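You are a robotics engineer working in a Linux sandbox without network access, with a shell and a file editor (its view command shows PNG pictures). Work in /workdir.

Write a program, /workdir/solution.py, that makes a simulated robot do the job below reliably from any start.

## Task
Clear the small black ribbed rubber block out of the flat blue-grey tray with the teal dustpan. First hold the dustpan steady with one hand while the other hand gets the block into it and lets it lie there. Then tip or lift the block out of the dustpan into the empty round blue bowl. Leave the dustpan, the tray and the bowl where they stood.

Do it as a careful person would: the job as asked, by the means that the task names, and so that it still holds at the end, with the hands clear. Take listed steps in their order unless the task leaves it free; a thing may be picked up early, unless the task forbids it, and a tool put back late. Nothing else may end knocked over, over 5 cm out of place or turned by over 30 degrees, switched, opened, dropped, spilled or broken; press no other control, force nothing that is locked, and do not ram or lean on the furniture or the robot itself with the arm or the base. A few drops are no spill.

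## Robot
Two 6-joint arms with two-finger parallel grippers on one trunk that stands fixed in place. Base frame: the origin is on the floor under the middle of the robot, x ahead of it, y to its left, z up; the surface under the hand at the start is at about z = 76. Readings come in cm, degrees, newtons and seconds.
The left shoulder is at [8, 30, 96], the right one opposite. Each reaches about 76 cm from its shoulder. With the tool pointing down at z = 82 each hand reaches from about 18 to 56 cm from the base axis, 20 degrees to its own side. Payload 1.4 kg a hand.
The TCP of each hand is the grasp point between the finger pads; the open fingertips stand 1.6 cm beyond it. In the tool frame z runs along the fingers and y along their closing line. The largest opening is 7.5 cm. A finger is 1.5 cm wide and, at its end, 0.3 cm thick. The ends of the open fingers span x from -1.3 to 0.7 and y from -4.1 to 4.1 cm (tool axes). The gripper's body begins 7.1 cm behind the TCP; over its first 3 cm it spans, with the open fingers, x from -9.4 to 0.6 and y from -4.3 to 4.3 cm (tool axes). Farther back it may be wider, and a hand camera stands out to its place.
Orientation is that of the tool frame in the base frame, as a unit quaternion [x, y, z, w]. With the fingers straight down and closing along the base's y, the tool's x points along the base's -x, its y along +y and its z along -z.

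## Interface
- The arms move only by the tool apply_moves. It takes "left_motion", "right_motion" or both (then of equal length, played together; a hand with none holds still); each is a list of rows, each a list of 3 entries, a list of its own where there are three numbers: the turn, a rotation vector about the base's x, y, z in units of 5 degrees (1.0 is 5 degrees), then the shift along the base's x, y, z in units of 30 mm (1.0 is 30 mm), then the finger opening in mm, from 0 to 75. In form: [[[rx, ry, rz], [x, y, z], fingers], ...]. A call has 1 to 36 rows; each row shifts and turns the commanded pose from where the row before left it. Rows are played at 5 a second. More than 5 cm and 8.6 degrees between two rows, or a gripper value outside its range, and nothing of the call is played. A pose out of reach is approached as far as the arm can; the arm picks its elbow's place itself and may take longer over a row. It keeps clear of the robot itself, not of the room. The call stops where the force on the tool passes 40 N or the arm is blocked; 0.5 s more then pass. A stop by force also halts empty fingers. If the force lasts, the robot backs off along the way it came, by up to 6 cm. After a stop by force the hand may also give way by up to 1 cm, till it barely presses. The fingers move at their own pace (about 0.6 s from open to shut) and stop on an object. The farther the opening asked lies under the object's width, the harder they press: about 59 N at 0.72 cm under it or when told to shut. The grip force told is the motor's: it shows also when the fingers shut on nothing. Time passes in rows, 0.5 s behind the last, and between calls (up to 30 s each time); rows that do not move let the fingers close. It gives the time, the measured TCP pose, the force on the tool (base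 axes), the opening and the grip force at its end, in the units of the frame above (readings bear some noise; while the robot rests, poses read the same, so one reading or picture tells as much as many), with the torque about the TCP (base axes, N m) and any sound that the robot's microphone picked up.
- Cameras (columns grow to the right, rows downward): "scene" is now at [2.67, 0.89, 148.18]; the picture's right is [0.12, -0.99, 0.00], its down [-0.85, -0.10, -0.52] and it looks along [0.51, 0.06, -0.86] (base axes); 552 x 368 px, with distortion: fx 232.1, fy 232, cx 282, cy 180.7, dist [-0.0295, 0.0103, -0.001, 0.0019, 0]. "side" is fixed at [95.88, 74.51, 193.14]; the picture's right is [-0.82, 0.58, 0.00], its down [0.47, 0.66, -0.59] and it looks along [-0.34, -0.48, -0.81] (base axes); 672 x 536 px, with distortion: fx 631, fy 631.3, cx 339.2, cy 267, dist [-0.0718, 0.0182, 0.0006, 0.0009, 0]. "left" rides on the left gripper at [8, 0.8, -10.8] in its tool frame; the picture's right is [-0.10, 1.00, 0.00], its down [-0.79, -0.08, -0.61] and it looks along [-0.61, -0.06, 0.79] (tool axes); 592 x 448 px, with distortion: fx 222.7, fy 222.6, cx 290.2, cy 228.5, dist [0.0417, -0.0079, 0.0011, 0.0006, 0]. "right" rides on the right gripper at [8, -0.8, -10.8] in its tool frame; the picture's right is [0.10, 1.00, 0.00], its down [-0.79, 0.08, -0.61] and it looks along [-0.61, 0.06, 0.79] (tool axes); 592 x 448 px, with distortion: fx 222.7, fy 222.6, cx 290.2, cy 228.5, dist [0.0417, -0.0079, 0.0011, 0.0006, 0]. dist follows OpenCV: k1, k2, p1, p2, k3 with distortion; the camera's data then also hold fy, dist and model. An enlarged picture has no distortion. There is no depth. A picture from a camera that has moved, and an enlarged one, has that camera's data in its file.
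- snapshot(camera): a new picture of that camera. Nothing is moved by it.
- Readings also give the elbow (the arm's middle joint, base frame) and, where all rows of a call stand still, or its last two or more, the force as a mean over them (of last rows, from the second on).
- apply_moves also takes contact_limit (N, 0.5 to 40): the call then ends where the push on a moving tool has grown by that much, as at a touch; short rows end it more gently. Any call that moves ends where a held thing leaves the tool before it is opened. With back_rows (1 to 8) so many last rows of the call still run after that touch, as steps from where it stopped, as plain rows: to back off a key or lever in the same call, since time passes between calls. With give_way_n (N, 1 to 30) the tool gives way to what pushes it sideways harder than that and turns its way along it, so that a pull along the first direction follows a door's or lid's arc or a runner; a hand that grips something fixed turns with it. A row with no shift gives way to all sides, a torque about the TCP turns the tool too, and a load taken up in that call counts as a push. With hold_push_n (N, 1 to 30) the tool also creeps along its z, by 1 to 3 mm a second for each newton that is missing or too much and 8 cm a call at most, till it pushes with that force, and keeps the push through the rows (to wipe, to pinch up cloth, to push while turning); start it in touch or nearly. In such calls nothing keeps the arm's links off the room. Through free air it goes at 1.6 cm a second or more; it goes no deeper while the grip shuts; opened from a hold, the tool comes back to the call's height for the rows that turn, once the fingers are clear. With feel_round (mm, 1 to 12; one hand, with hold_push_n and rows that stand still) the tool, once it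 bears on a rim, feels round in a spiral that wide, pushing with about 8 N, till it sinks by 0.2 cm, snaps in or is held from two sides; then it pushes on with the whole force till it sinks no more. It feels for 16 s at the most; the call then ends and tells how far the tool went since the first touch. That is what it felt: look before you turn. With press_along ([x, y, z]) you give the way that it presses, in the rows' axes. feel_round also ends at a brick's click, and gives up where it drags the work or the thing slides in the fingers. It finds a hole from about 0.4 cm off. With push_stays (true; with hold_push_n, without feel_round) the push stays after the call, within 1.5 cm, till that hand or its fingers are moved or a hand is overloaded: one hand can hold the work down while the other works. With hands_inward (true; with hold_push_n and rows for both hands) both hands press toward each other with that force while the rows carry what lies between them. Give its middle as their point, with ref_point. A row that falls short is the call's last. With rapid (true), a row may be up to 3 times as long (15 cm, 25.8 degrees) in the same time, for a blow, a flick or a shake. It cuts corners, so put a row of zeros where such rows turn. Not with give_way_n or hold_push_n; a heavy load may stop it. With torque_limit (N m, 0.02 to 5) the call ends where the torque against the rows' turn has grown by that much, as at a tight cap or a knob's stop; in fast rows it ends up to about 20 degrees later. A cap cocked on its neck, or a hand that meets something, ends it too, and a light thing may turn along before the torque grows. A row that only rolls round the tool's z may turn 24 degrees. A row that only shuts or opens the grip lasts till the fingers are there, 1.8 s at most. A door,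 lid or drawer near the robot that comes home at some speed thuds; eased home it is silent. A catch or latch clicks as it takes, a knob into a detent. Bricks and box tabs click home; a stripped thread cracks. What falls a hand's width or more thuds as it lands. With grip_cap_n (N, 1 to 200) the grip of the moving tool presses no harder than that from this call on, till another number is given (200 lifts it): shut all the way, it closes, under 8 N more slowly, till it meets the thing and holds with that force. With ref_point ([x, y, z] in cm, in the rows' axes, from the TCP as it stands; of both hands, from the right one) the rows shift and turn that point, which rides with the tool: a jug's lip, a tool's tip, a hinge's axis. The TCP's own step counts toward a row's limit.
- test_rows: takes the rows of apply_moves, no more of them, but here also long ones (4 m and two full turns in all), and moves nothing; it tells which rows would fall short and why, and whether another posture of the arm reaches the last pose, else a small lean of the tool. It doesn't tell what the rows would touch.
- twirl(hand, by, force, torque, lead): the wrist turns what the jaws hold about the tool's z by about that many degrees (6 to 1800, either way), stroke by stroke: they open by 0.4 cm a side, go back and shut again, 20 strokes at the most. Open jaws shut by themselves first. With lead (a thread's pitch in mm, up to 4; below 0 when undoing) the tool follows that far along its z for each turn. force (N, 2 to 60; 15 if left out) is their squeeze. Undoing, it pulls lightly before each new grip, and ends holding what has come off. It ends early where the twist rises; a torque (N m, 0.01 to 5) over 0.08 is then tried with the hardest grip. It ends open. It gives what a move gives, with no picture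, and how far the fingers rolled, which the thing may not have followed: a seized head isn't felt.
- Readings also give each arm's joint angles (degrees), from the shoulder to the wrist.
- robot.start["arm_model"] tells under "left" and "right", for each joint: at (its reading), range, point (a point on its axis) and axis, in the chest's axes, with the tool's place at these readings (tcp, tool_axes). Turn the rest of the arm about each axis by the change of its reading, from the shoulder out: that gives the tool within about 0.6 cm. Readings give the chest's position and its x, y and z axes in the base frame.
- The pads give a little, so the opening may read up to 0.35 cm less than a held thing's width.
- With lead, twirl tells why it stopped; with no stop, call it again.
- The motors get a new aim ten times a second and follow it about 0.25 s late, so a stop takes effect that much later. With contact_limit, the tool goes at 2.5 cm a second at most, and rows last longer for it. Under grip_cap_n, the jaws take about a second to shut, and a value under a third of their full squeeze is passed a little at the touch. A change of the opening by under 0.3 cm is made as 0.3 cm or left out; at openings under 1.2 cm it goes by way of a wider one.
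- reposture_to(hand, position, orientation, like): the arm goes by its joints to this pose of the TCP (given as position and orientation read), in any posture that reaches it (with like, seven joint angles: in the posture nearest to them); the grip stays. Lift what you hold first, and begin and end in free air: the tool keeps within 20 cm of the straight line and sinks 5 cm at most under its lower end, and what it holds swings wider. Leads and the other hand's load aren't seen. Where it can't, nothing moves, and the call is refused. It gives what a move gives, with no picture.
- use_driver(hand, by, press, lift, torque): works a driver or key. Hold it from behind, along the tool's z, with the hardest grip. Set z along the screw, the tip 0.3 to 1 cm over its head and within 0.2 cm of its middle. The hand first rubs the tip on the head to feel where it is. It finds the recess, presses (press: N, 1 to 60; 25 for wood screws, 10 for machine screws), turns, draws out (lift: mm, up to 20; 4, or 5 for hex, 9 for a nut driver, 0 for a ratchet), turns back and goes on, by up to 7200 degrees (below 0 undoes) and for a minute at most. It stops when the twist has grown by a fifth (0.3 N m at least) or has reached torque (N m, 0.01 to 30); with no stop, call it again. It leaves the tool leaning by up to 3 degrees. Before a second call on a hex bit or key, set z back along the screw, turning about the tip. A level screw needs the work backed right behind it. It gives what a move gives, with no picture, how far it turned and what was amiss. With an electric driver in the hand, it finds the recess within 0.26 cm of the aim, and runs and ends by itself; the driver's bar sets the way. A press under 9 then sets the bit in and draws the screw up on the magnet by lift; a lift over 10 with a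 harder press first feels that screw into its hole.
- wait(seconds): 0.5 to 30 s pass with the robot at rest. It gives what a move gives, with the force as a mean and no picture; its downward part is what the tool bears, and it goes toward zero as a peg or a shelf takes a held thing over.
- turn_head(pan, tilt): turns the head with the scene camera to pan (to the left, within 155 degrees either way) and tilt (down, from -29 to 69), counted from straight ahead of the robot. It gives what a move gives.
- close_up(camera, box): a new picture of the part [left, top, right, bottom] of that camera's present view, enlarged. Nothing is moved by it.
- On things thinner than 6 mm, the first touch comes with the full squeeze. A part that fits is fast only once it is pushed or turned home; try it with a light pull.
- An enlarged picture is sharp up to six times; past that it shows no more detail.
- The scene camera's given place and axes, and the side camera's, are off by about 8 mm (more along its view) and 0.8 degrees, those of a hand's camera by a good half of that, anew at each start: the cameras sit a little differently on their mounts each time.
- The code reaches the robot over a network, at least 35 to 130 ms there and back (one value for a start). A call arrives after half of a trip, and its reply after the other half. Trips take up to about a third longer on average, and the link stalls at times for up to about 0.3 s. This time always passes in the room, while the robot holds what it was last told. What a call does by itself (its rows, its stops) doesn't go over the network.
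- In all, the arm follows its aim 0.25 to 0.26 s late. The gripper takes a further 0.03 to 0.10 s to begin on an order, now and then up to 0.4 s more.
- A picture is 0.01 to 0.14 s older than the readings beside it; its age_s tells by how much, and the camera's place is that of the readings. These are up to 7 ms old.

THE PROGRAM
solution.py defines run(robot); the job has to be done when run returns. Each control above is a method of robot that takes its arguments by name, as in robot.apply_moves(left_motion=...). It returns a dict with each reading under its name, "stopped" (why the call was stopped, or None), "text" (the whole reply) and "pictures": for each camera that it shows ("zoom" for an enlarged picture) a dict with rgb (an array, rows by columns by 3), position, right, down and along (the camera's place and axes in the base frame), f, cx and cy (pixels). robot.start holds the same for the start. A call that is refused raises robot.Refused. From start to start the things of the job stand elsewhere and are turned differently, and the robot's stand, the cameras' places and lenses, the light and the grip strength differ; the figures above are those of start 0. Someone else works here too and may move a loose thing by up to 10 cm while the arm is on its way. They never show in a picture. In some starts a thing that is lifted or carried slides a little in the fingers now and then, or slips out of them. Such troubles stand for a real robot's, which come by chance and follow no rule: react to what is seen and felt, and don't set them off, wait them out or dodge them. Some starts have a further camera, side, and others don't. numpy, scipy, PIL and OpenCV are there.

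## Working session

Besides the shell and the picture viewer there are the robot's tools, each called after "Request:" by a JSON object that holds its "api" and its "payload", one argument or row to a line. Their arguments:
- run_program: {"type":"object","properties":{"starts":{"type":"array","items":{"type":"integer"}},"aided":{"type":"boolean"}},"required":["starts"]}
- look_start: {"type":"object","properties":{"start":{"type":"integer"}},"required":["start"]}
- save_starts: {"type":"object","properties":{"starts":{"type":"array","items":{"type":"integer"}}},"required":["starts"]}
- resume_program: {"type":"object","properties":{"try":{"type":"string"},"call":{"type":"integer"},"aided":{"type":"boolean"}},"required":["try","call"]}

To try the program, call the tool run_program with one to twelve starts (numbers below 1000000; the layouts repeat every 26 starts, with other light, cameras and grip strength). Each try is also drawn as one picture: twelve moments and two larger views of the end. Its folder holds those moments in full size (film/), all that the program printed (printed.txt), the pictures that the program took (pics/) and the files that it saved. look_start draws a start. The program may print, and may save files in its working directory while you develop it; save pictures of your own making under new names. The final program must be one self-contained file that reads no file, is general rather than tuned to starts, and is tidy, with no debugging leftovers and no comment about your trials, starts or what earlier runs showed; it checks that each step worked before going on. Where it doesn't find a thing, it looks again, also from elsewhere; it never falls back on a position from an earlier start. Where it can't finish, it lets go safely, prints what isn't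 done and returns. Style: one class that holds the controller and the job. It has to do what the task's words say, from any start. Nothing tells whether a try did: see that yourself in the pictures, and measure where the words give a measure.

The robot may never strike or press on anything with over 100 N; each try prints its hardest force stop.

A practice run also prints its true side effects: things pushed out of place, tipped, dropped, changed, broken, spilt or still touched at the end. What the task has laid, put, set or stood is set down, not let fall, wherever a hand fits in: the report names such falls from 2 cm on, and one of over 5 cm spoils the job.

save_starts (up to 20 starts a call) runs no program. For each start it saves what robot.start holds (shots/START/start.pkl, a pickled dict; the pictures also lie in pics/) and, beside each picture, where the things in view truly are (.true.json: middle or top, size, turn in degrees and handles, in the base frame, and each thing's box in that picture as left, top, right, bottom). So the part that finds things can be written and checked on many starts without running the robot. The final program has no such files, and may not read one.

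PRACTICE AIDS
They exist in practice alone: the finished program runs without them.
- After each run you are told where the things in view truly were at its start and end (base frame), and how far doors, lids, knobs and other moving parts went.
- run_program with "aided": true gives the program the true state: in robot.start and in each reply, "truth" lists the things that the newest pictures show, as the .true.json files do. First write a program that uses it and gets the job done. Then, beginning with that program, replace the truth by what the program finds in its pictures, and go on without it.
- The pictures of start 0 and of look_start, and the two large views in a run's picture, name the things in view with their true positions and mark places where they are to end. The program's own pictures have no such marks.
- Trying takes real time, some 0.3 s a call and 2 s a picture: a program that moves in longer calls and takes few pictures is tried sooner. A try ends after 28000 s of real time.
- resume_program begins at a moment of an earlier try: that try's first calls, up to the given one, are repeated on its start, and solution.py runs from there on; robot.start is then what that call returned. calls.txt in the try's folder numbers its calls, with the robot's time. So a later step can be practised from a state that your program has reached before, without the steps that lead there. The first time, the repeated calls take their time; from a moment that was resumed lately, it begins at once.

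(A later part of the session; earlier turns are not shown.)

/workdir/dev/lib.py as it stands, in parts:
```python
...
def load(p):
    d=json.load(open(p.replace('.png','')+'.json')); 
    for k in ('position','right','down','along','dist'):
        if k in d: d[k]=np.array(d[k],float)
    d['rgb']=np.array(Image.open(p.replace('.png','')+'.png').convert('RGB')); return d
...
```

View /tmp/a.png

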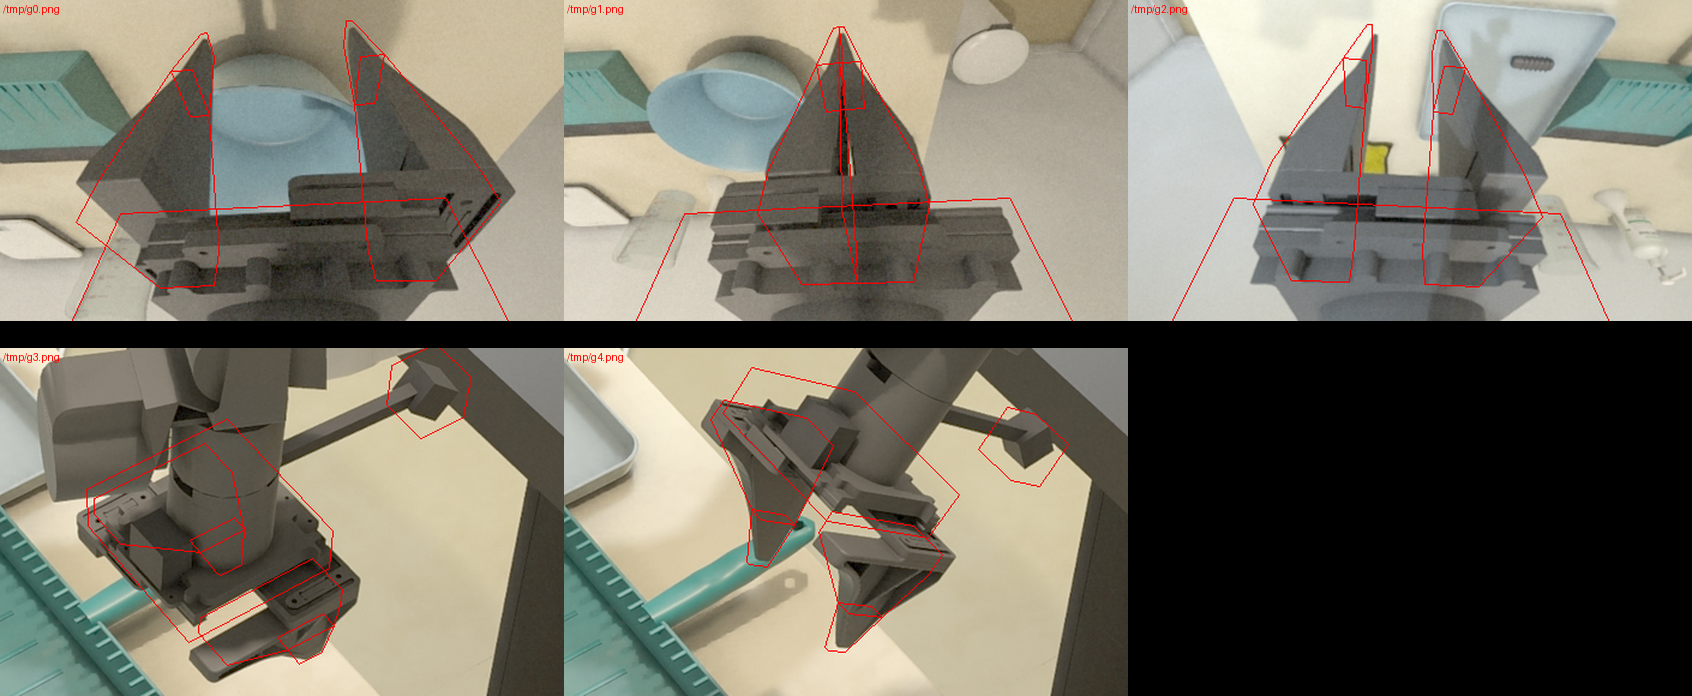

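```bash
cd /workdir; cat > dev/main.py <<'E'
"""Put the rubber block from the tray into the held dustpan, then lift it into the bowl.

Lengths are in cm, angles in degrees, and poses are 4 x 4 matrices in the base frame.
"""
import itertools

import cv2
import numpy as np
from scipy.optimize import least_squares
from scipy.spatial import cKDTree
from scipy.spatial.transform import Rotation

TABLE = 76.0
FLOOR = 0.5                     # floors of the tray, the dustpan and the bowl over the table

# The dustpan, in a frame under its middle with x toward the lip.
PAN_LIP, PAN_RUBBER, PAN_KNEE, PAN_BACK = 17.15, 12.65, 0.3, -4.4
PAN_HALF_WIDTH, PAN_WALL = 12.2, 4.8
HANDLE_ROOT, HANDLE_END = np.array([-4.4, 0.0, 4.0]), np.array([-17.15, 0.0, 5.4])
HANDLE_RADIUS = 1.1
BOWL_PROFILE = ((0.7, 2.0, 9.3), (7.0, 8.7, 12.4))      # heights and the radii there
TRAY_SIZE = np.array([32.0, 24.0, 2.2])
BLOCK_SIZE = np.array([6.6, 2.1, 1.6])

DOWN = np.diag([-1.0, 1.0, -1.0])                       # fingers down, camera toward the robot
TIP_GRIP = np.array([-0.3, 0.0, 0.8])                   # the block's middle in the tool frame
PAD_GRIP = np.array([-0.3, 0.0, 0.0])
SIDE = {"left": 1.0, "right": -1.0}
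HOVER = 8.0
BLOCK_OPENING = 4.6
RELEASE_OPENING = 3.2


class Unfinished(Exception):
    pass


def frame(position, rotation):
    """Poses from positions and rotation matrices."""
    position, rotation = np.asarray(position, float), np.asarray(rotation, float)
    pose = np.zeros(np.broadcast_shapes(position.shape[:-1], rotation.shape[:-2]) + (4, 4))
    pose[..., :3, :3], pose[..., :3, 3], pose[..., 3, 3] = rotation, position, 1.0
    return pose


def euler(axes, *angles):
    """Rotation matrices from (arrays of) angles about the named moving axes."""
    angles = np.stack(np.broadcast_arrays(*angles), axis=-1).astype(float)
    matrices = Rotation.from_euler(axes, angles.reshape(-1, len(axes)), degrees=True).as_matrix()
    return matrices.reshape(angles.shape[:-1] + (3, 3))


def standing(x, y, yaw=0.0):
    """The pose of a thing that stands on the table."""
    return frame([x, y, TABLE], euler("Z", yaw))


def placed(pose, points):
    """Points of a pose's own frame in the base frame."""
    return np.asarray(points) @ np.swapaxes(pose[..., :3, :3], -1, -2) + (
        pose[..., None, :3, 3] if np.ndim(points) > 1 else pose[..., :3, 3])


def shifted(pose, shift):
    return frame(pose[..., :3, 3] + shift, pose[..., :3, :3])


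def backed(pose, distance):
    """The tool's pose after drawing it back along its fingers."""
    return shifted(pose, -distance * pose[..., :3, 2])


def yaw_of(pose):
    return np.degrees(np.arctan2(pose[1, 0], pose[0, 0]))


def corners(xs, ys, zs):
    return np.array(list(itertools.product(xs, ys, zs)), float)


def ring(radius, height, count=48):
    angle = np.linspace(0, 2 * np.pi, count, endpoint=False)
    return np.stack([radius * np.cos(angle), radius * np.sin(angle), np.full(count, height)], axis=1)


def filled(parts, step):
    """Points along all lines between the corners of each part, about a step apart."""
    points = np.vstack([np.linspace(a, b, int(np.linalg.norm(b - a) / step) + 2)
                        for part in parts for a, b in itertools.combinations(part, 2)])
    return points[np.unique(np.round(points / step), axis=0, return_index=True)[1]]


class DustpanJob:
    def __init__(self, robot):
        self.robot = robot
        self.state = dict(robot.start)
        self.arms = {hand: self.measure_arm(hand) for hand in SIDE}
        self.opening = {hand: self.state[f"{hand}_width"] for hand in SIDE}
        self.things = {}
        self.hand_points = {}
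        self.outlines = self.make_outlines()

    # ---- shapes

    @staticmethod
    def make_outlines():
        w = PAN_HALF_WIDTH
        walls = [corners([PAN_BACK], [-w, w], [0, PAN_WALL])]
        for y in (-w, w):
            walls.append(np.array([[PAN_BACK, y, 0], [PAN_BACK, y, PAN_WALL], [PAN_KNEE, y, PAN_WALL],
                                   [PAN_LIP - 0.5, y, 0.4], [PAN_LIP - 0.5, y, 0]]))
        section = ring(HANDLE_RADIUS, 0, 8)[:, [2, 0, 1]]
        handle = np.vstack([HANDLE_ROOT + section, HANDLE_END + section])
        x, y, z = TRAY_SIZE / [2, 2, 1]
        rim = [corners([-x, x], [s * y], [z]) for s in (-1, 1)] + [corners([s * x], [-y, y], [z]) for s in (-1, 1)]
        bowl = np.vstack([ring(np.interp(z, *BOWL_PROFILE), z, 72) for z in np.linspace(2, 9.3, 8)])
        return {"pan": filled(walls + [handle], 0.8), "tray": filled(rim, 0.6), "bowl": bowl}

    @staticmethod
    def hand_parts(opening):
        parts = [corners([-9.4, -0.3], [-4.5, 4.5], [-6.5, -9.0])]
        for s in (-1, 1):
            inner = s * opening / 2
            tip = corners([-1.1, 0.6], [inner, inner + s * 0.3], [1.6])
            waist = corners([-2.5, 0.6], [inner, inner + s * 1.0], [-1.5])
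            root = corners([-9.0, 0.0], [inner, inner + s * 2.6], [-5.6, -7.1])
            parts += [np.vstack([tip, waist]), np.vstack([waist, root])]
        return parts

    def body(self, hand, poses, opening):
        """The hand and the arm at these poses as balls: their middles and radii."""
        key = (hand, round(opening, 1))
        if key not in self.hand_points:
            skin = filled(self.hand_parts(opening), 1.3)
            camera = np.array([8.6, 0.8 * SIDE[hand], -11.6])
            stalk = np.linspace([-1.5, 0, -15.0], camera, 6)
            motor = np.linspace([-4.4, 0, -10.0], [-4.4, 0, -17.0], 3)
            self.hand_points[key] = (np.vstack([skin, stalk, camera, motor]),
                                     np.r_[np.zeros(len(skin)), [0.7] * 6, 1.7, [3.4] * 3])
        points, radii = self.hand_points[key]
        joints = self.joints(hand, poses)[0]
        _, elbow, forearm, wrist = self.chain(hand, joints)
        bulge = wrist + 7.0 * euler("ZY", joints[..., 0], joints[..., 3])[..., 0]
        arm = np.concatenate([np.linspace(elbow, forearm, 7, axis=-2), np.linspace(wrist, bulge, 2, axis=-2)], axis=-2)
        return np.concatenate([placed(poses, points), arm], axis=-2), np.r_[radii, [4.3] * 9]

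    # ---- kinematics

    def measure_arm(self, hand):
        model = self.robot.start["arm_model"][hand]
        chest = np.array(self.robot.start["chest position"])
        base, shoulder, _, elbow, forearm, hinge, roll = np.array(model["point"]) + chest
        axis = np.array(model["axis"][6])
        wrist = roll + axis * np.dot(hinge - roll, axis)
        lower, link = forearm - elbow, wrist - forearm
        bend = np.degrees(np.arctan2(lower[2], np.hypot(*lower[:2])) + np.arctan2(-link[0], -link[2]))
        return {"base": np.r_[base[:2], shoulder[2]], "offset": np.hypot(*(shoulder - base)[:2]),
                "links": [np.linalg.norm(v) for v in (elbow - shoulder, lower, link)],
                "wrist": np.array(model["tool_axes"]) @ (wrist - chest - model["tcp"]),
                "wrist_zero": model["at"][4] - bend}

    def joints(self, hand, poses, margin=1.0):
        """The arm's angles at tool poses, and whether it reaches them."""
        arm = self.arms[hand]
        upper, lower, link = arm["links"]
        x, y, z = np.moveaxis(placed(poses, arm["wrist"]) - arm["base"], -1, 0)
        bearing = np.degrees(np.arctan2(y, x))
        local = euler("Z", -bearing) @ poses[..., :3, :3] @ DOWN
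        pitch = np.arctan2(local[..., 0, 2], local[..., 2, 2])
        swing = -np.arcsin(np.clip(local[..., 1, 2], -1, 1))
        twist = np.arctan2(local[..., 1, 0], local[..., 1, 1])
        out, up = np.hypot(x, y) - arm["offset"] + link * np.sin(pitch), z + link * np.cos(pitch)
        span, rise = np.hypot(out, up), np.arctan2(up, out)
        first = rise + np.arccos(np.clip((span ** 2 + upper ** 2 - lower ** 2) / (2 * span * upper), -1, 1))
        second = rise - np.arccos(np.clip((span ** 2 + lower ** 2 - upper ** 2) / (2 * span * lower), -1, 1))
        angles = np.stack([bearing, *np.degrees([first, second, pitch, swing, twist])], axis=-1)
        wrist = arm["wrist_zero"] + angles[..., 2] + angles[..., 3]
        reached = ((span < upper + lower - 1.6 * margin) & (span > 15) & (np.abs(wrist) < 88 - 6 * margin)
                   & (np.abs(angles[..., 4]) < 88 - 10 * margin) & (np.abs(angles[..., 5]) < 118 - 12 * margin))
        return angles, reached

    def chain(self, hand, joints):
        arm = self.arms[hand]
        bearing, first, second, pitch = np.moveaxis(joints[..., :4], -1, 0)
        points = [arm["base"]]
        for length, rise in zip([arm["offset"], *arm["links"]], (0.0, first, second, -90 - pitch)):
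            points.append(points[-1] + length * euler("ZY", bearing, -rise)[..., 0])
        return points[1:]

    def forward(self, hand, joints):
        rotation = euler("Z", joints[..., 0]) @ euler("YXZ", *np.moveaxis(joints[..., 3:], -1, 0)) @ DOWN
        return frame(self.chain(hand, joints)[-1] - rotation @ self.arms[hand]["wrist"], rotation)

    # ---- planning

    def obstacles(self, things, other=None):
        clouds = [placed(things[name], self.outlines[name]) for name in self.outlines if name in things]
        if other is not None:
            middles, radii = self.body(*other)
            ways = corners(*[(-1, 1)] * 3) / np.sqrt(3)
            ways = np.vstack([ways, np.eye(3), -np.eye(3)])
            clouds.append((middles[:, None] + (radii[:, None, None] + 1.5) * ways).reshape(-1, 3))
        return cKDTree(np.vstack(clouds))

    def clearance(self, hand, poses, opening, obstacles, fingers=True):
        middles, radii = self.body(hand, poses, opening)
        depth = np.einsum("...pk,...k->...p", middles - poses[..., None, :3, 3], poses[..., :3, 2])
        behind = (depth < -4.5) | (radii > 0)
        gap = np.minimum(obstacles.query(middles, distance_upper_bound=9.0)[0], 9.0) - radii
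        gap = np.where(behind, np.minimum(gap, middles[..., 2] - radii - TABLE - FLOOR), gap + (1.0 if fingers else 9.0))
        return gap.min(axis=-1)

    def best_grip(self, hand, points, yaws, pitches, rolls, opening, obstacles, grip=TIP_GRIP,
                  roll_scale=18.0, extra=None, ceiling=np.inf):
        points = np.atleast_2d(points)
        index, yaw, pitch, roll = corners(range(len(points)), yaws, [0]).T[:2].tolist() + [0, 0]
        index, yaw, pitch, roll = (a.ravel() for a in np.meshgrid(np.arange(len(points)), yaws, pitches, rolls))
        rotation = euler("ZXY", yaw, roll, pitch) @ DOWN
        poses = frame(points[index] - rotation @ grip, rotation)
        joints, reached = self.joints(hand, poses)
        reached &= self.joints(hand, backed(poses, HOVER))[1]
        cost = (roll / roll_scale) ** 2 + (pitch / 30.0) ** 2 + (joints[:, 5] / 150.0) ** 2
        if extra is not None:
            cost = cost + np.asarray(extra)[index]
        order = np.flatnonzero(reached)
        order = order[np.argsort(cost[order])]
        best = None
        for first in range(0, len(order), 24):
            batch = order[first:first + 24]
            if cost[batch[0]] >= ceiling:
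                break
            gap = self.clearance(hand, poses[batch], opening, obstacles, grip is TIP_GRIP)
            total = np.where(gap > 0.6, cost[batch] + np.maximum(3.2 - gap, 0) ** 2, np.inf)
            k = int(np.argmin(total))
            if total[k] < ceiling:
                ceiling, i = total[k], batch[k]
                best = {"pose": poses[i], "cost": total[k], "gap": gap[k], "yaw": yaw[i], "pitch": pitch[i],
                        "roll": roll[i], "index": index[i], "twist": joints[i, 5]}
        return best
E
cat > /tmp/t.py <<'E'
import sys,pickle,json,time; sys.path.insert(0,'dev')
from main import *
class R: pass
def mk(s):
    r=R(); r.start=pickle.load(open(f'shots/{s}/start.pkl','rb')); j=DustpanJob(r)
    for t in json.load(open(f'shots/{s}/pics/000_scene.true.json'))['things']:
        n={'dustpan':'pan','rubber grip':'block','blue wash bowl':'bowl','grey tray':'tray'}.get(t['name'])
        if n and 'centre' in t: j.things[n]=standing(*t['centre'][:2],t['yaw']+(90 if n=='tray' else 0))
    return j
if __name__=='__main__':
  j=mk(0); print(j.arms)
  for p,q,ja in (([44.41, 11.38, 94.64],[0.115, 0.993, -0.004, 0.008],[24.6, 48.9, 0.0, 42.6, 87.5, 89.9, 11.4]),([45.14, 9.98, 94.35],[0.005, 0.943, 0.007, 0.334],[32.2, 15.6, 0.0, 100.2, 30.1, 110.1, 25.4])):
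    P=frame(p,Rotation.from_quat(q).as_matrix()); a,ok=j.joints('left',P); print(a.round(1),ok,90-a[1],j.arms['left']['wrist_zero']+a[2]+a[3],ja,np.abs(j.forward('left',a)-P).max())
  f=lambda b: None if b is None else ' '.join(f'{k}={b[k]:.1f}' for k in ('cost','gap','yaw','pitch','roll','twist'))+f" at {b['pose'][:2,3].round(1)}"
  T=np.arange(-40,41,5.); Rl=np.arange(-36,37,4.)
  for s in (0,2,3,8,13,14,23,24,25):
    j=mk(s); t0=time.time(); ob=j.obstacles(j.things); B=j.things['block']; pan=j.things['pan']
    print(s,'pick',f(j.best_grip('right',B[:3,3]+[0,0,1.3],[yaw_of(B),yaw_of(B)+180],T,Rl,4.6,ob)))
    offs=corners(*[np.arange(-3,3.1,1.5)]*2,[1.5]); offs=offs[np.hypot(*offs[:,:2].T)<3.4]
    print('   bowl',f(j.best_grip('left',j.things['bowl'][:3,3]+offs,np.arange(-180,180,15),[0,-10,-20],Rl,3.2,ob,roll_scale=25)))
    spots=placed(pan,corners([2,4,6,8],[-6,-3,0,3,6],[1.3]))
    print('   panL',f(j.best_grip('left',spots,np.arange(-180,180,15),T,Rl,4.6,ob)))
    print('   panR',f(j.best_grip('right',spots,np.arange(-180,180,15),T,Rl,3.2,ob)),round(time.time()-t0,1))
E
python3 /tmp/t.py
```

```text
{'left': {'base': array([ 6., 30., 96.]), 'offset': np.float64(2.000024999843752), 'links': [np.float64(26.399157183516298), np.float64(25.22810535890478), np.float64(7.399107468514501)], 'wrist': array([-4.39169722e+00,  1.65540609e-03, -1.66315177e+01]), 'wrist_zero': np.float64(76.18477772809902)}, 'right': {'base': array([  6., -30.,  96.]), 'offset': np.float64(2.0), 'links': [np.float64(26.403721328630926), np.float64(25.225830016076774), np.float64(7.4076611913265085)], 'wrist': array([-4.39507323e+00, -9.25919219e-03, -1.66242305e+01]), 'wrist_zero': np.float64(76.20951640970995)}}
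[-24.6  41.   12.4  -1.   -0.2  11.4] False 48.96243148353371 87.54952180111259 [24.6, 48.9, 0.0, 42.6, 87.5, 89.9, 11.4] 1.4210854715202004e-14
[-32.3  74.4 -12.  -34.2  20.1  25.4] True 15.624993748040069 29.989480660923178 [32.2, 15.6, 0.0, 100.2, 30.1, 110.1, 25.4] 3.552713678800501e-15
0 pick cost=0.3 gap=3.1 yaw=90.0 pitch=0.0 roll=0.0 twist=78.1 at [ 49.  -25.3]
   bowl cost=0.3 gap=2.8 yaw=45.0 pitch=0.0 roll=-4.0 twist=45.1 at [54.3 26. ]
   panL cost=0.5 gap=3.0 yaw=-15.0 pitch=-20.0 roll=4.0 twist=13.9 at [53.7  3.1]
   panR cost=0.2 gap=3.1 yaw=60.0 pitch=-10.0 roll=-4.0 twist=34.9 at [53.9 -9.4] 1.1
2 pick cost=0.3 gap=4.7 yaw=-90.0 pitch=0.0 roll=0.0 twist=-84.6 at [ 49.  -29.7]
   bowl cost=0.0 gap=3.1 yaw=-30.0 pitch=0.0 roll=0.0 twist=-21.8 at [49.3 25.3]
   panL cost=1.1 gap=2.9 yaw=-30.0 pitch=-30.0 roll=4.0 twist=1.5 at [55.6 -1.7]
   panR cost=0.1 gap=3.5 yaw=15.0 pitch=-10.0 roll=0.0 twist=-3.3 at [ 53.8 -14.1] 0.8
3 pick cost=0.3 gap=4.7 yaw=-90.0 pitch=0.0 roll=0.0 twist=-85.1 at [ 54.  -29.7]
   bowl cost=0.0 gap=3.1 yaw=-15.0 pitch=0.0 roll=4.0 twist=-6.8 at [51.6 25.1]
   panL cost=2.2 gap=2.6 yaw=-15.0 pitch=-35.0 roll=-12.0 twist=20.8 at [58.5 -4.7]
   panR cost=0.5 gap=3.1 yaw=0.0 pitch=-20.0 roll=0.0 twist=-16.4 at [ 58.6 -14. ] 0.7
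8 pick cost=0.5 gap=3.3 yaw=90.0 pitch=0.0 roll=-8.0 twist=79.9 at [ 58.9 -25.3]
   bowl cost=0.2 gap=3.0 yaw=-45.0 pitch=0.0 roll=4.0 twist=-39.9 at [53.2 29.5]
   panL cost=4.3 gap=1.9 yaw=-15.0 pitch=-40.0 roll=-16.0 twist=17.7 at [63.5  0.3]
   panR cost=1.5 gap=2.8 yaw=0.0 pitch=-35.0 roll=0.0 twist=-18.4 at [63.5 -9. ] 0.9
13 pick cost=0.2 gap=3.1 yaw=90.0 pitch=0.0 roll=0.0 twist=69.6 at [ 44.  -20.3]
   bowl cost=0.0 gap=3.1 yaw=30.0 pitch=0.0 roll=0.0 twist=22.1 at [47.7 34.2]
   panL cost=0.0 gap=3.7 yaw=-30.0 pitch=-5.0 roll=0.0 twist=-2.8 at [48.9  8.2]
   panR cost=0.1 gap=3.6 yaw=30.0 pitch=-10.0 roll=0.0 twist=-1.0 at [48.8 -4.2] 0.7
14 pick cost=0.3 gap=4.7 yaw=-90.0 pitch=0.0 roll=0.0 twist=-84.6 at [ 49.  -29.7]
   bowl cost=0.7 gap=2.8 yaw=-90.0 pitch=0.0 roll=12.0 twist=-84.8 at [62.  29.5]
   panL cost=1.0 gap=3.1 yaw=-60.0 pitch=-30.0 roll=0.0 twist=-26.6 at [55.9 -1.4]
   panR cost=0.1 gap=3.5 yaw=15.0 pitch=-10.0 roll=0.0 twist=-3.2 at [ 53.8 -14.1] 1.1
23 pick cost=0.3 gap=3.1 yaw=90.0 pitch=0.0 roll=0.0 twist=78.0 at [ 49.  -25.3]
   bowl cost=0.7 gap=2.8 yaw=-90.0 pitch=0.0 roll=12.0 twist=-87.1 at [62.5 31.6]
   panL cost=0.5 gap=3.0 yaw=-15.0 pitch=-20.0 roll=4.0 twist=13.9 at [53.7  3.1]
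   panR cost=0.2 gap=3.1 yaw=60.0 pitch=-10.0 roll=-4.0 twist=34.8 at [53.9 -9.4] 1.0
24 pick cost=0.3 gap=4.7 yaw=-90.0 pitch=0.0 roll=0.0 twist=-85.1 at [ 54.  -29.7]
   bowl cost=0.0 gap=3.1 yaw=15.0 pitch=0.0 roll=-4.0 twist=13.1 at [50.5 29.4]
   panL cost=1.0 gap=3.4 yaw=-30.0 pitch=-30.0 roll=0.0 twist=-2.2 at [59.1  2.2]
   panR cost=0.9 gap=4.5 yaw=30.0 pitch=-25.0 roll=-8.0 twist=11.0 at [ 60.7 -10.3] 0.7
25 pick cost=0.3 gap=4.7 yaw=-90.0 pitch=0.0 roll=0.0 twist=-85.1 at [ 54.  -29.7]
   bowl cost=1.6 gap=2.5 yaw=-105.0 pitch=0.0 roll=20.0 twist=-98.0 at [65.8 26.8]
   panL cost=2.2 gap=2.6 yaw=-15.0 pitch=-35.0 roll=-12.0 twist=20.8 at [58.5 -4.7]
   panR cost=0.5 gap=3.1 yaw=0.0 pitch=-20.0 roll=0.0 twist=-16.4 at [ 58.6 -14. ] 1.3
```

```bash
cd /workdir; sed -i '/index, yaw, pitch, roll = corners/d' dev/main.py; cat >> dev/main.py <<'E'

    # ---- motion

    def pose(self, hand):
        return frame(self.state[f"{hand}_position"], Rotation.from_quat(self.state[f"{hand}_orientation"]).as_matrix())

    def play(self, hand, path, **options):
        """Move a hand through these poses, one row each; tell why it stopped, if it did."""
        path = np.concatenate([[self.pose(hand)], path])
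        turns = Rotation.from_matrix(path[1:, :3, :3] @ np.swapaxes(path[:-1, :3, :3], 1, 2)).as_rotvec(degrees=True)
        rows = [[(turn / 5).tolist(), (shift / 3).tolist(), float(np.clip(10 * self.opening[hand], 0, 75))]
                for turn, shift in zip(turns, np.diff(path[:, :3, 3], axis=0))]
        for first in range(0, len(rows), 36):
            self.state.update(self.robot.apply_moves(**{f"{hand}_motion": rows[first:first + 36]}, **options))
            if self.state["stopped"]:
                return self.state["stopped"]
        return None

    def line(self, hand, goal, step=2.0, **options):
        start = self.pose(hand)
        shift = goal[:3, 3] - start[:3, 3]
        turn = Rotation.from_matrix(goal[:3, :3] @ start[:3, :3].T).as_rotvec(degrees=True)
        count = int(max(np.linalg.norm(shift) / step, np.linalg.norm(turn) / 5)) + 1
        share = np.arange(1, count + 1)[:, None] / count
        rotations = Rotation.from_rotvec(share * turn, degrees=True).as_matrix() @ start[:3, :3]
        return self.play(hand, frame(start[:3, 3] + share * shift, rotations), **options)

    def settle(self, hand, goal):
        for _ in range(2):
            if np.linalg.norm(goal[:3, 3] - self.pose(hand)[:3, 3]) < 0.3:
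                break
            self.line(hand, goal)

    def travel(self, hand, goal):
        other = "left" if hand == "right" else "right"
        obstacles = self.obstacles(self.things, (other, self.pose(other), self.opening[other]))
        start, end = self.joints(hand, np.array([self.pose(hand), goal]))[0]
        share = np.linspace(0, 1, 41)[:, None]
        arch = np.minimum(1, 1.6 * np.sin(np.pi * share)) * [0, 1, 1, -1, 0, 0]
        best = None
        for lift in (0, 3, 6, 9, 12, 16):
            joints = start + share * (end - start) + lift * arch
            poses = self.forward(hand, joints)
            gap = self.clearance(hand, poses, self.opening[hand], obstacles)
            gap = np.minimum(gap, obstacles.query(placed(poses, TIP_GRIP))[0] - 2.0)
            lack = np.maximum(3.5 - gap, 0).sum() + 0.1 * lift
            if best is None or lack < best[0]:
                best = (lack, joints, poses)
        _, joints, poses = best
        turns = Rotation.from_matrix(poses[1:, :3, :3] @ np.swapaxes(poses[:-1, :3, :3], 1, 2)).magnitude()
        effort = np.maximum(np.linalg.norm(np.diff(poses[:, :3, 3], axis=0), axis=1) / 2.6, np.degrees(turns) / 6.5)
        effort = np.r_[0, np.cumsum(effort + 1e-6)]
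        marks = np.linspace(0, effort[-1], int(effort[-1]) + 2)[1:]
        joints = np.stack([np.interp(marks, effort, column) for column in joints.T], axis=1)
        return self.play(hand, self.forward(hand, joints))

    def fingers(self, hand, opening, **options):
        self.opening[hand] = opening
        self.play(hand, [self.pose(hand)] * 3, **options)
        return self.state[f"{hand}_width"]

    def park(self, hand):
        return self.travel(hand, frame([28.0, 40.0 * SIDE[hand], 96.0], DOWN))
E
cat > dev/dbg.py <<'E'


import pickle
class Spy:
    def __init__(s, robot): s.r=robot; s.start=robot.start; s.Refused=robot.Refused; s.n=0; s.truth={}; s.note(robot.start); s.log=[]; s.state=dict(robot.start)
    def note(s,r):
        for t in r.get('truth') or []:
            n={'dustpan':'pan','rubber grip':'block','blue wash bowl':'bowl','grey tray':'tray'}.get(t['name'])
            if n and 'centre' in t: s.truth[n]=t
    def true(s,n):
        t=s.truth[n]; return standing(*t['centre'][:2],t['yaw']+(90 if n=='tray' else 0))
    def __getattr__(s,name):
        f=getattr(s.r,name)
        def g(**k):
            r=f(**k); s.n+=1; s.note(r)
            if name=='apply_moves':
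                s.state.update(r)
                for h in SIDE:
                    if h+'_motion' in k:
                        m=k[h+'_motion']; d=np.sum([x[1] for x in m],axis=0)*3
                        o={a:b for a,b in k.items() if 'motion' not in a}
                        print(f"  #{s.n} t{r['t']} {h[0]} n{len(m)} d{np.round(d,1).tolist()} {o or ''} -> {r[h+'_position']} F{r[h+'_ft_force']} w{r[h+'_width']}/{r[h+'_grip_force']}",r['stopped'] or '',*[f'{a}={b}' for a,b in r.items() if 'short' in a or 'sound' in a or 'heard' in a])
            elif r.get('pictures'):
                pickle.dump(dict(call=name,args=k,pic=list(r['pictures'].values())[0],truth=dict(s.truth),state={a:b for a,b in s.state.items() if a not in('pictures','text')},arm_model=s.start['arm_model']),open(f'shot_{s.n:03d}.pkl','wb'))
            return r
        return g
E
cat > dev/exp1.py <<'E'
def run(robot):
    spy=Spy(robot); j=DustpanJob(spy)
    for n in ('pan','bowl','tray','block'): j.things[n]=spy.true(n)
    def tb(tag): 
        b=spy.truth['block']; p=spy.truth['pan']; print(tag,'block',b['centre'],b['yaw'],b['tilt'],b['foot_top_z'],'pan',p['centre'],p['yaw'],p['tilt'])
    for h in SIDE:
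        j.line(h,shifted(j.pose(h),[0,0,6])); j.park(h)
    spy.turn_head(pan=0,tilt=55); spy.snapshot(camera='scene'); spy.close_up(camera='scene',box=[150,95,420,275])
    T=np.arange(-40,41,5.); Rl=np.arange(-36,37,4.); pan=j.things['pan']
    ob=j.obstacles(j.things)
    g=j.best_grip('left',placed(pan,[-12.5,0,4.9]),[yaw_of(pan),yaw_of(pan)+180],[-10,-20,-30],[0,-10,-20],5.5,ob,grip=PAD_GRIP); print(g)
    if g:
        j.opening['left']=0; j.travel('left',backed(g['pose'],13)); spy.snapshot(camera='left')
        j.line('left',backed(g['pose'],8)); spy.snapshot(camera='left')
        j.fingers('left',5.5); spy.snapshot(camera='left')
        j.line('left',g['pose']); j.settle('left',g['pose']); spy.snapshot(camera='left'); tb('before')
        j.fingers('left',0,grip_cap_n=20); spy.snapshot(camera='left'); tb('held')
    B=spy.true('block'); j.opening['right']=4.6
    g=j.best_grip('right',B[:3,3]+[0,0,1.3],[yaw_of(B),yaw_of(B)+180],[-15],Rl,4.6,ob); print(g)
    j.travel('right',backed(g['pose'],8)); spy.snapshot(camera='right'); tb('hover')
    B=spy.true('block')
    g=j.best_grip('right',B[:3,3]+[0,0,1.3],[yaw_of(B),yaw_of(B)+180],[-15],Rl,4.6,ob); print(g)
    j.travel('right',backed(g['pose'],8)); j.line('right',backed(g['pose'],4));spy.snapshot(camera='right')
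    for lim in (3,6,9):
        j.line('right',shifted(g['pose'],[0,0,3.5])); j.line('right',shifted(g['pose'],[0,0,2]))
        j.line('right',shifted(g['pose'],[0,0,-1.5]),step=.3,contact_limit=lim)
        j.fingers('right',4.6)
    j.line('right',shifted(g['pose'],[0,0,3.5])); j.line('right',shifted(g['pose'],[0,0,1]))
    for i in range(7): j.line('right',shifted(j.pose('right'),[0,0,-.3]))
    spy.snapshot(camera='right')
    j.line('right',shifted(j.pose('right'),[0,0,1.0]))
    j.fingers('right',0); spy.snapshot(camera='right'); tb('grip')
    j.line('right',backed(j.pose('right'),8)); spy.snapshot(camera='right'); tb('lift')
    yaw=g['yaw']
    ob=j.obstacles(j.things,('left',j.pose('left'),2.2))
    g=j.best_grip('right',placed(pan,[4,0,1.3]),np.arange(-180,180,15),[-15],Rl,3.2,ob); print(g)
    j.travel('right',backed(g['pose'],8)); spy.snapshot(camera='right'); tb('over pan')
    j.line('right',shifted(g['pose'],[0,0,2]))
    j.line('right',shifted(g['pose'],[0,0,-1.5]),step=.3,contact_limit=6); spy.snapshot(camera='right'); tb('touch')
    j.fingers('right',3.2); j.line('right',backed(j.pose('right'),8)); spy.snapshot(camera='right'); tb('left it')
    j.park('right')
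    j.fingers('left',5.5); j.line('left',backed(j.pose('left'),8)); j.park('left'); spy.close_up(camera='scene',box=[150,95,420,275]); tb('end')
E
cat dev/main.py dev/dbg.py dev/exp1.py > solution.py
```

```text
(no output)
```

Request:
{"api": "run_program", "payload": {
  "starts": [0,2],
  "aided": true
}}

```text
start 0: the program crashed; ended at 57 s after 50 calls; force stops 0; side effects: grip is still touched; picture: runs/007_start0/film.png
truly, at the start (base frame, cm): dustpan middle [52.2, -3.0, 79.2], turned 0.0 degrees; rubber grip middle [49.0, -25.0, 77.2], turned -90.0 degrees; dustpan top [56.0, -3.0, 76.5], turned 0.0 degrees; blue wash bowl middle [57.6, 27.7, 80.6], turned 148.0 degrees; grey tray middle [55.0, -29.0, 77.1], turned -90.0 degrees; left bench drawer middle [54.8, 23.0, 63.3], slid to 0.0 (shut 0.0, open 31.0); right bench drawer middle [54.8, -39.0, 63.3], slid to 0.0 (shut 0.0, open 31.0); sponge middle [75.0, 53.0, 77.6]
truly, at the end (base frame, cm): dustpan middle [59.0, -3.4, 79.2], turned 0.0 degrees; rubber grip middle [49.1, -26.9, 84.2], turned -90.0 degrees; dustpan top [62.8, -3.4, 76.5], turned 0.0 degrees; blue wash bowl middle [57.6, 27.7, 80.6], turned 148.0 degrees; grey tray middle [55.0, -29.0, 77.1], turned -90.0 degrees; right bench drawer middle [54.8, -39.0, 63.3], slid to 0.0 (shut 0.0, open 31.0); left bench drawer middle [54.8, 23.0, 63.3], slid to 0.0 (shut 0.0, open 31.0); kitchen scale tare button middle [89.9, -35.5, 77.9], slid to -0.0 (shut 0.0, open 0.2)
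truly, parts that move: left bench drawer slides from 0 (shut) to 310 (open) mm: 0 at the start, 0 to 0 on the way, 0 at the end; right bench drawer slides from 0 (shut) to 310 (open) mm: 0 at the start, 0 to 0 on the way, 0 at the end; kitchen scale tare button slides from 0 (shut) to 2 (open) mm: -0 at the start, -0 to -0 on the way, -0 at the end
 -0.3] w4.61/0.0 
  #30 t37.4 r n14 d[-0.2, -0.1, -4.1] {'contact_limit': 6} -> [49.43, -25.43, 78.15] F[-0.5, 0.2, -0.4] w4.61/0.1 stopped in row 14 (right hand): the force on the tool changed by as much as was asked; the commanded pose now lies on the row's line, as far along as the tool got
  #31 t38.6 r n3 d[0.0, 0.0, 0.0]  -> [49.45, -25.45, 78.14] F[1.1, -0.3, 0.0] w4.61/0.0 
  #32 t39.6 r n2 d[-0.5, -0.0, 3.4]  -> [48.62, -25.69, 80.7] F[-5.5, -0.2, -0.7] w4.61/0.0 
  #33 t40.4 r n1 d[0.4, 0.2, -0.7]  -> [49.5, -25.42, 80.86] F[1.1, 0.2, 0.7] w4.61/0.1 
  #34 t44.0 r n15 d[-0.5, -0.1, -4.4] {'contact_limit': 9} -> [49.14, -25.49, 77.96] F[-0.2, -1.5, 6.8] w4.61/0.1 
  #35 t45.2 r n3 d[0.0, 0.0, 0.0]  -> [49.14, -25.49, 77.96] F[-1.5, 0.0, 6.6] w4.61/0.1 
  #36 t46.2 r n2 d[-0.1, -0.0, 3.5]  -> [48.17, -25.6, 78.98] F[1.6, -0.7, -2.9] w4.61/0.0 
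  #37 t47.0 r n1 d[0.8, 0.1, 0.0]  -> [49.25, -25.56, 79.46] F[6.7, 0.5, -1.7] w4.61/0.1 
  #38 t47.9 r n1 d[0.0, 0.0, -0.3]  -> [49.5, -25.54, 79.41] F[0.4, 0.5, -0.2] w4.61/0.0 
  #39 t48.6 r n1 d[0.0, 0.0, -0.3]  -> [49.65, -25.52, 79.45] F[2.8, 0.0, 0.7] w4.61/0.1 
  #40 t49.5 r n1 d[0.0, 0.0, -0.3]  -> [49.87, -25.41, 79.44] F[0.4, -0.3, 1.6] w4.61/0.0 
  #41 t50.3 r n1 d[0.0, 0.0, -0.3]  -> [50.01, -25.41, 79.36] F[-0.1, -0.5, 1.4] w4.61/0.0 
  #42 t51.1 r n1 d[0.0, 0.0, -0.3]  -> [49.91, -25.48, 79.08] F[-0.6, 0.3, 2.2] w4.61/0.1 
  #43 t51.9 r n1 d[0.0, 0.0, -0.3]  -> [49.97, -25.45, 78.82] F[-0.5, -0.1, 2.1] w4.61/0.0 
  #44 t52.7 r n1 d[0.0, 0.0, -0.3]  -> [49.87, -25.46, 78.47] F[0.2, -0.5, 1.3] w4.61/0.1 
  #46 t53.6 r n1 d[0.0, 0.0, 1.0]  -> [49.5, -25.51, 78.46] F[-0.1, 0.1, -2.2] w4.61/0.1 
  #47 t55.0 r n3 d[0.0, 0.0, 0.0]  -> [49.39, -25.48, 78.53] F[-1.9, -0.1, -0.1] w1.8/58.8 
grip block [49.4, -25.0, 77.2] -90.0 1 [76.4, 78.1] pan [59.0, -3.4, 79.2] 0.0 0
  #49 t56.7 r n5 d[-0.1, -2.1, 7.7]  -> [49.09, -27.43, 85.56] F[-3.4, 1.0, -2.7] w1.8/58.7 
lift block [49.1, -26.9, 84.2] -90.0 1 [83.4, 85.1] pan [59.0, -3.4, 79.2] 0.0 0
None
Traceback (most recent call last):
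  File "solution.py", line 364, in run
    j.travel('right',backed(g['pose'],8)); spy.snapshot(camera='right'); tb('over pan')
                            ~^^^^^^^^
TypeError: 'NoneType' object is not subscriptable

start 2: the program ran to its end; ended at 78 s after 64 calls; force stops 0; side effects: none; picture: runs/007_start2/film.png
truly, at the start (base frame, cm): dustpan middle [52.2, -8.0, 79.2], turned 0.0 degrees; rubber grip middle [49.0, -30.0, 77.2], turned -90.0 degrees; dustpan top [56.0, -8.0, 76.5], turned 0.0 degrees; blue wash bowl middle [51.1, 23.7, 80.6], turned -50.0 degrees; grey tray middle [55.0, -34.0, 77.1], turned -90.0 degrees; left bench drawer middle [54.8, 18.0, 63.3], slid to 0.0 (shut 0.0, open 31.0); right bench drawer middle [54.8, -44.0, 63.3], slid to 0.0 (shut 0.0, open 31.0); sponge middle [75.0, 48.0, 77.6]
truly, at the end (base frame, cm): dustpan middle [52.1, -7.4, 79.2], turned -2.0 degrees; rubber grip middle [55.4, -7.8, 77.2], turned -163.0 degrees; dustpan top [55.9, -7.5, 76.5], turned -2.0 degrees; blue wash bowl middle [51.1, 23.7, 80.6], turned -50.0 degrees; grey tray middle [55.1, -34.0, 77.1], turned -90.0 degrees; right bench drawer middle [54.8, -44.0, 63.3], slid to 0.0 (shut 0.0, open 31.0)
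truly, parts that move: left bench drawer slides from 0 (shut) to 310 (open) mm: 0 at the start, 0 to 0 on the way, 0 at the end; right bench drawer slides from 0 (shut) to 310 (open) mm: 0 at the start, 0 to 0 on the way, 0 at the end; kitchen scale tare button slides from 0 (shut) to 2 (open) mm: -0 at the start, -0 to -0 on the way, -0 at the end
1 d[0.0, 0.0, -0.3]  -> [49.88, -30.55, 79.07] F[-1.1, 1.0, 1.6] w4.6/0.0 
  #44 t51.0 r n1 d[0.0, 0.0, -0.3]  -> [49.92, -30.51, 78.77] F[0.1, 0.3, 2.6] w4.6/0.1 
  #45 t51.8 r n1 d[0.0, 0.0, -0.3]  -> [49.79, -30.53, 78.34] F[0.2, 0.6, 1.2] w4.6/0.0 
  #47 t52.8 r n1 d[0.0, 0.0, 1.0]  -> [49.39, -30.55, 78.45] F[-0.9, 0.6, -2.7] w4.6/0.1 
  #48 t54.2 r n3 d[0.0, 0.0, 0.0]  -> [49.34, -30.46, 78.48] F[-1.5, -0.1, 0.1] w1.8/58.4 
grip block [49.4, -30.0, 77.3] -88.0 1 [76.4, 78.1] pan [52.2, -7.5, 79.2] -2.0 0
  #50 t55.9 r n4 d[-0.1, -2.1, 7.7]  -> [49.27, -32.39, 85.55] F[7.1, -1.0, -2.4] w1.8/57.3 
lift block [49.4, -31.8, 84.3] -88.0 1 [83.5, 85.1] pan [52.2, -7.5, 79.2] -2.0 0
{'pose': array([[-0.97238685, -0.20938901,  0.10305369, 55.825841  ],
       [-0.10305369,  0.78145041,  0.6153984 , -8.52323483],
       [-0.20938901,  0.58778525, -0.78145041, 77.86234363],
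       [ 0.        ,  0.        ,  0.        ,  1.        ]]), 'cost': np.float64(7.516498825859825), 'gap': np.float64(1.3934141524597052), 'yaw': np.int64(15), 'pitch': np.int64(-15), 'roll': np.float64(36.0), 'index': np.int64(0), 'twist': np.float64(-7.860917876184553)}
  #52 t59.7 r n14 d[5.7, 18.9, -1.4]  -> [55.38, -13.98, 85.28] F[-11.5, -0.2, -1.0] w1.8/58.2 
over pan block [49.4, -31.8, 84.3] -88.0 1 [83.5, 85.1] pan [52.2, -7.5, 79.2] -2.0 0
  #54 t61.2 r n4 d[0.4, 5.5, -5.4]  -> [55.64, -8.36, 80.09] F[-12.7, -1.7, 0.8] w1.8/57.8 
  #55 t62.5 r n13 d[0.2, -0.2, -3.7] {'contact_limit': 6} -> [55.5, -8.41, 79.45] F[2.3, -0.5, -0.9] w1.8/58.5 stopped in row 4 (right hand): the force on the tool changed by as much as was asked; the commanded pose now lies on the row's line, as far along as the tool got
touch block [49.4, -31.8, 84.3] -88.0 1 [83.5, 85.1] pan [52.2, -7.5, 79.2] -2.0 0
  #57 t64.1 r n3 d[0.0, 0.0, 0.0]  -> [55.48, -8.37, 79.47] F[0.2, 0.5, -0.3] w3.2/0.0 
  #58 t65.5 r n4 d[-0.7, -4.9, 6.3]  -> [54.62, -13.15, 85.0] F[0.6, 0.3, -1.4] w3.2/0.1 
left it block [49.4, -31.8, 84.3] -88.0 1 [83.5, 85.1] pan [52.2, -7.5, 79.2] -2.0 0
  #60 t69.7 r n17 d[-26.6, -26.8, 11.0]  -> [28.42, -40.15, 96.86] F[-1.1, 0.2, -1.6] w3.2/0.1 
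  #61 t71.1 l n3 d[0.0, 0.0, 0.0]  -> [39.41, -7.8, 80.61] F[-2.5, 1.8, -0.7] w5.51/0.0 
  #62 t72.5 l n4 d[-1.4, 1.2, 7.8]  -> [38.06, -6.29, 87.41] F[2.6, -1.7, -2.2] w5.51/0.0 
  #63 t77.4 l n21 d[-10.1, 46.3, 8.6]  -> [28.24, 39.96, 96.97] F[5.1, 0.6, 1.5] w5.51/0.0 
end block [55.4, -7.8, 77.2] -163.0 0 [76.3, 78.0] pan [52.1, -7.4, 79.2] -2.0 0
```

```bash
cd /workdir; grep -v '^       \[' runs/007_start0/printed.txt | cut -c1-150 | head -38; grep -v '^       \[' runs/007_start2/printed.txt | cut -c1-150 | sed -n 6,36p; ls runs/007_start0
```

```text
  #1 t1.4 l n4 d[0.0, 0.0, 6.0]  -> [39.56, 30.16, 93.91] F[-4.1, -0.2, -4.1] w7.49/0.0 
  #2 t3.3 l n6 d[-11.6, 9.8, 2.1]  -> [28.31, 40.0, 96.61] F[1.2, -1.0, 1.0] w7.49/0.0 
  #3 t4.7 r n4 d[0.0, 0.0, 6.0]  -> [39.11, -30.24, 93.81] F[-5.3, -1.2, -4.3] w7.49/0.1 
  #4 t6.5 r n6 d[-11.1, -9.8, 2.2]  -> [28.4, -40.05, 96.6] F[3.8, -1.4, 1.9] w7.49/0.1 
{'pose': array([[-0.98480775,  0.        ,  0.17364818, 39.40455767],
  #8 t12.4 l n19 d[8.9, -43.0, -2.9]  -> [36.84, -2.95, 93.96] F[-3.1, 3.3, -0.5] w0.0/39.2 
  #10 t13.7 l n3 d[1.2, -0.0, -5.2]  -> [38.05, -3.3, 89.25] F[-4.5, 4.6, 0.7] w0.0/39.5 
  #12 t15.4 l n3 d[0.0, 0.0, 0.0]  -> [38.18, -3.12, 89.0] F[-0.6, -0.5, 0.6] w5.45/0.1 
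  #14 t17.1 l n5 d[1.2, 0.1, -8.2]  -> [39.42, -3.41, 81.01] F[-5.8, 3.5, 1.5] w5.45/0.0 
  #15 t17.9 l n1 d[-0.0, 0.4, -0.2]  -> [39.47, -2.9, 80.71] F[0.6, 0.2, 1.3] w5.45/0.1 
before block [49.0, -25.0, 77.2] -90.0 0 [76.4, 78.0] pan [59.0, -3.4, 79.2] 0.0 0
  #17 t22.2 l n3 d[0.0, 0.0, 0.0] {'grip_cap_n': 20} -> [39.45, -2.87, 80.53] F[-0.2, -1.5, 0.9] w0.0/45.2 
held block [49.0, -25.0, 77.2] -90.0 0 [76.4, 78.0] pan [59.0, -3.4, 79.2] 0.0 0
{'pose': array([[ 1.66533454e-16, -1.00000000e+00, -2.77555756e-17,
         4.90000000e+01],
        -2.54968330e+01],
         7.79950949e+01],
         1.00000000e+00]]), 'cost': np.float64(0.5627920766937311), 'gap': np.float64(4.7), 'yaw': np.float64(90.00000000000001), 'pitch': np.int64(-1
  #19 t26.0 r n15 d[20.6, 12.5, -10.8]  -> [48.54, -27.67, 86.13] F[-7.1, -0.8, 0.0] w4.61/0.1 
hover block [49.0, -25.0, 77.2] -90.0 0 [76.4, 78.0] pan [59.0, -3.4, 79.2] 0.0 0
{'pose': array([[ 1.66533454e-16, -1.00000000e+00, -2.77555756e-17,
         4.90000000e+01],
        -2.54968330e+01],
         7.79950949e+01],
         1.00000000e+00]]), 'cost': np.float64(0.5627920766937311), 'gap': np.float64(4.7), 'yaw': np.float64(90.00000000000001), 'pitch': np.int64(-1
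  #21 t27.0 r n1 d[0.5, 0.1, -0.4]  -> [49.05, -27.56, 85.74] F[-9.7, -1.0, -0.6] w4.61/0.0 
  #22 t28.2 r n3 d[-0.0, 1.0, -3.9]  -> [49.55, -26.6, 82.19] F[0.9, -1.5, 2.3] w4.61/0.1 
  #24 t29.1 r n1 d[-0.5, 1.1, -0.7]  -> [49.02, -25.5, 81.42] F[0.7, -1.1, 2.0] w4.61/0.0 
  #25 t29.9 r n1 d[-0.0, 0.0, -1.4]  -> [49.08, -25.36, 80.05] F[-0.5, -1.7, 2.0] w4.61/0.1 
  #26 t30.7 r n12 d[-0.1, -0.1, -3.6] {'contact_limit': 3} -> [49.11, -25.44, 80.07] F[0.2, -0.7, -0.1] w4.61/0.0 stopped in row 1 (right hand): the f
  #27 t31.9 r n3 d[0.0, 0.0, 0.0]  -> [49.11, -25.44, 80.07] F[-0.6, 0.0, 0.6] w4.61/0.1 
  #28 t32.7 r n1 d[-0.1, -0.1, 1.4]  -> [48.42, -25.56, 80.54] F[0.9, -0.1, -2.9] w4.61/0.1 
  #29 t33.5 r n1 d[0.6, 0.1, -0.5]  -> [49.19, -25.39, 80.62] F[4.2, -0.5, -0.3] w4.61/0.0 
  #30 t37.4 r n14 d[-0.2, -0.1, -4.1] {'contact_limit': 6} -> [49.43, -25.43, 78.15] F[-0.5, 0.2, -0.4] w4.61/0.1 stopped in row 14 (right hand): the 
  #31 t38.6 r n3 d[0.0, 0.0, 0.0]  -> [49.45, -25.45, 78.14] F[1.1, -0.3, 0.0] w4.61/0.0 
  #32 t39.6 r n2 d[-0.5, -0.0, 3.4]  -> [48.62, -25.69, 80.7] F[-5.5, -0.2, -0.7] w4.61/0.0 
  #33 t40.4 r n1 d[0.4, 0.2, -0.7]  -> [49.5, -25.42, 80.86] F[1.1, 0.2, 0.7] w4.61/0.1 
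  #34 t44.0 r n15 d[-0.5, -0.1, -4.4] {'contact_limit': 9} -> [49.14, -25.49, 77.96] F[-0.2, -1.5, 6.8] w4.61/0.1 
         3.94045577e+01],
        -8.00904611e+00],
         8.08486970e+01],
         1.00000000e+00]]), 'cost': np.float64(0.5137232158444657), 'gap': np.float64(4.260908292307575), 'yaw': np.float64(0.0), 'pitch': np.int64(-1
  #8 t12.9 l n20 d[9.1, -45.7, -3.0]  -> [37.31, -5.57, 93.87] F[-7.8, 8.6, -3.2] w0.0/44.3 
  #10 t14.3 l n3 d[0.7, -1.1, -5.3]  -> [38.16, -6.63, 88.75] F[-0.7, 0.9, 2.0] w0.0/44.2 
  #12 t16.0 l n3 d[0.0, 0.0, 0.0]  -> [38.25, -6.75, 88.56] F[0.4, -0.6, 1.1] w5.5/0.0 
  #14 t17.6 l n4 d[1.2, -1.3, -7.7]  -> [39.3, -8.02, 81.24] F[-1.8, 2.1, 1.2] w5.5/0.0 
  #15 t18.4 l n1 d[0.1, 0.0, -0.4]  -> [39.22, -7.89, 80.41] F[-4.5, 5.1, -0.8] w5.5/0.1 
  #16 t19.3 l n1 d[0.2, -0.1, 0.4]  -> [39.52, -7.96, 80.77] F[1.5, -1.6, -0.1] w5.5/0.1 
before block [49.0, -30.0, 77.2] -90.0 0 [76.4, 78.0] pan [52.2, -8.0, 79.2] 0.0 0
  #18 t23.1 l n3 d[0.0, 0.0, 0.0] {'grip_cap_n': 20} -> [39.44, -8.01, 80.62] F[-3.2, 2.5, -0.1] w2.34/16.5 
held block [49.0, -30.0, 77.2] -90.0 0 [76.4, 78.0] pan [52.2, -7.5, 79.2] -1.0 0
{'pose': array([[ 1.66533454e-16, -1.00000000e+00, -2.77555756e-17,
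         4.90000000e+01],
        -3.04968330e+01],
         7.79950949e+01],
         1.00000000e+00]]), 'cost': np.float64(0.6159067511820796), 'gap': np.float64(4.7), 'yaw': np.float64(90.00000000000001), 'pitch': np.int64(-1
  #20 t26.9 r n15 d[21.0, 7.4, -11.0]  -> [48.82, -32.89, 85.94] F[-3.3, 0.5, -0.1] w4.6/0.0 
hover block [49.0, -30.0, 77.2] -90.0 0 [76.4, 78.0] pan [52.2, -7.5, 79.2] -1.0 0
{'pose': array([[ 1.66533454e-16, -1.00000000e+00, -2.77555756e-17,
         4.90000000e+01],
        -3.04968330e+01],
         7.79950949e+01],
         1.00000000e+00]]), 'cost': np.float64(0.6159067511820796), 'gap': np.float64(4.7), 'yaw': np.float64(90.00000000000001), 'pitch': np.int64(-1
  #22 t27.9 r n1 d[0.2, 0.3, -0.2]  -> [49.03, -32.41, 85.76] F[-0.1, -1.2, 1.0] w4.6/0.1 
  #23 t28.9 r n2 d[-0.0, 0.9, -3.9]  -> [49.55, -31.62, 82.3] F[0.1, -0.8, 2.0] w4.6/0.0 
  #25 t29.8 r n1 d[-0.5, 1.1, -0.8]  -> [48.96, -30.34, 81.16] F[3.3, -0.3, 1.1] w4.6/0.2 
  #26 t30.7 r n1 d[0.0, -0.2, -1.2]  -> [49.05, -30.46, 80.15] F[-2.0, -0.5, 3.0] w4.6/0.0 
  #27 t32.1 r n13 d[-0.0, -0.0, -3.7] {'contact_limit': 3} -> [48.96, -30.44, 79.41] F[-3.2, 0.1, -0.5] w4.6/0.0 stopped in row 4 (right hand): the fo
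  #28 t33.3 r n3 d[0.0, 0.0, 0.0]  -> [48.98, -30.43, 79.4] F[-2.4, 0.2, -1.0] w4.6/0.0 
calls.txt
film
film.png
pics
printed.txt
shot_006.pkl
shot_007.pkl
shot_009.pkl
shot_011.pkl
shot_013.pkl
shot_016.pkl
shot_018.pkl
shot_020.pkl
shot_023.pkl
shot_045.pkl
shot_048.pkl
shot_050.pkl
solution.py
```

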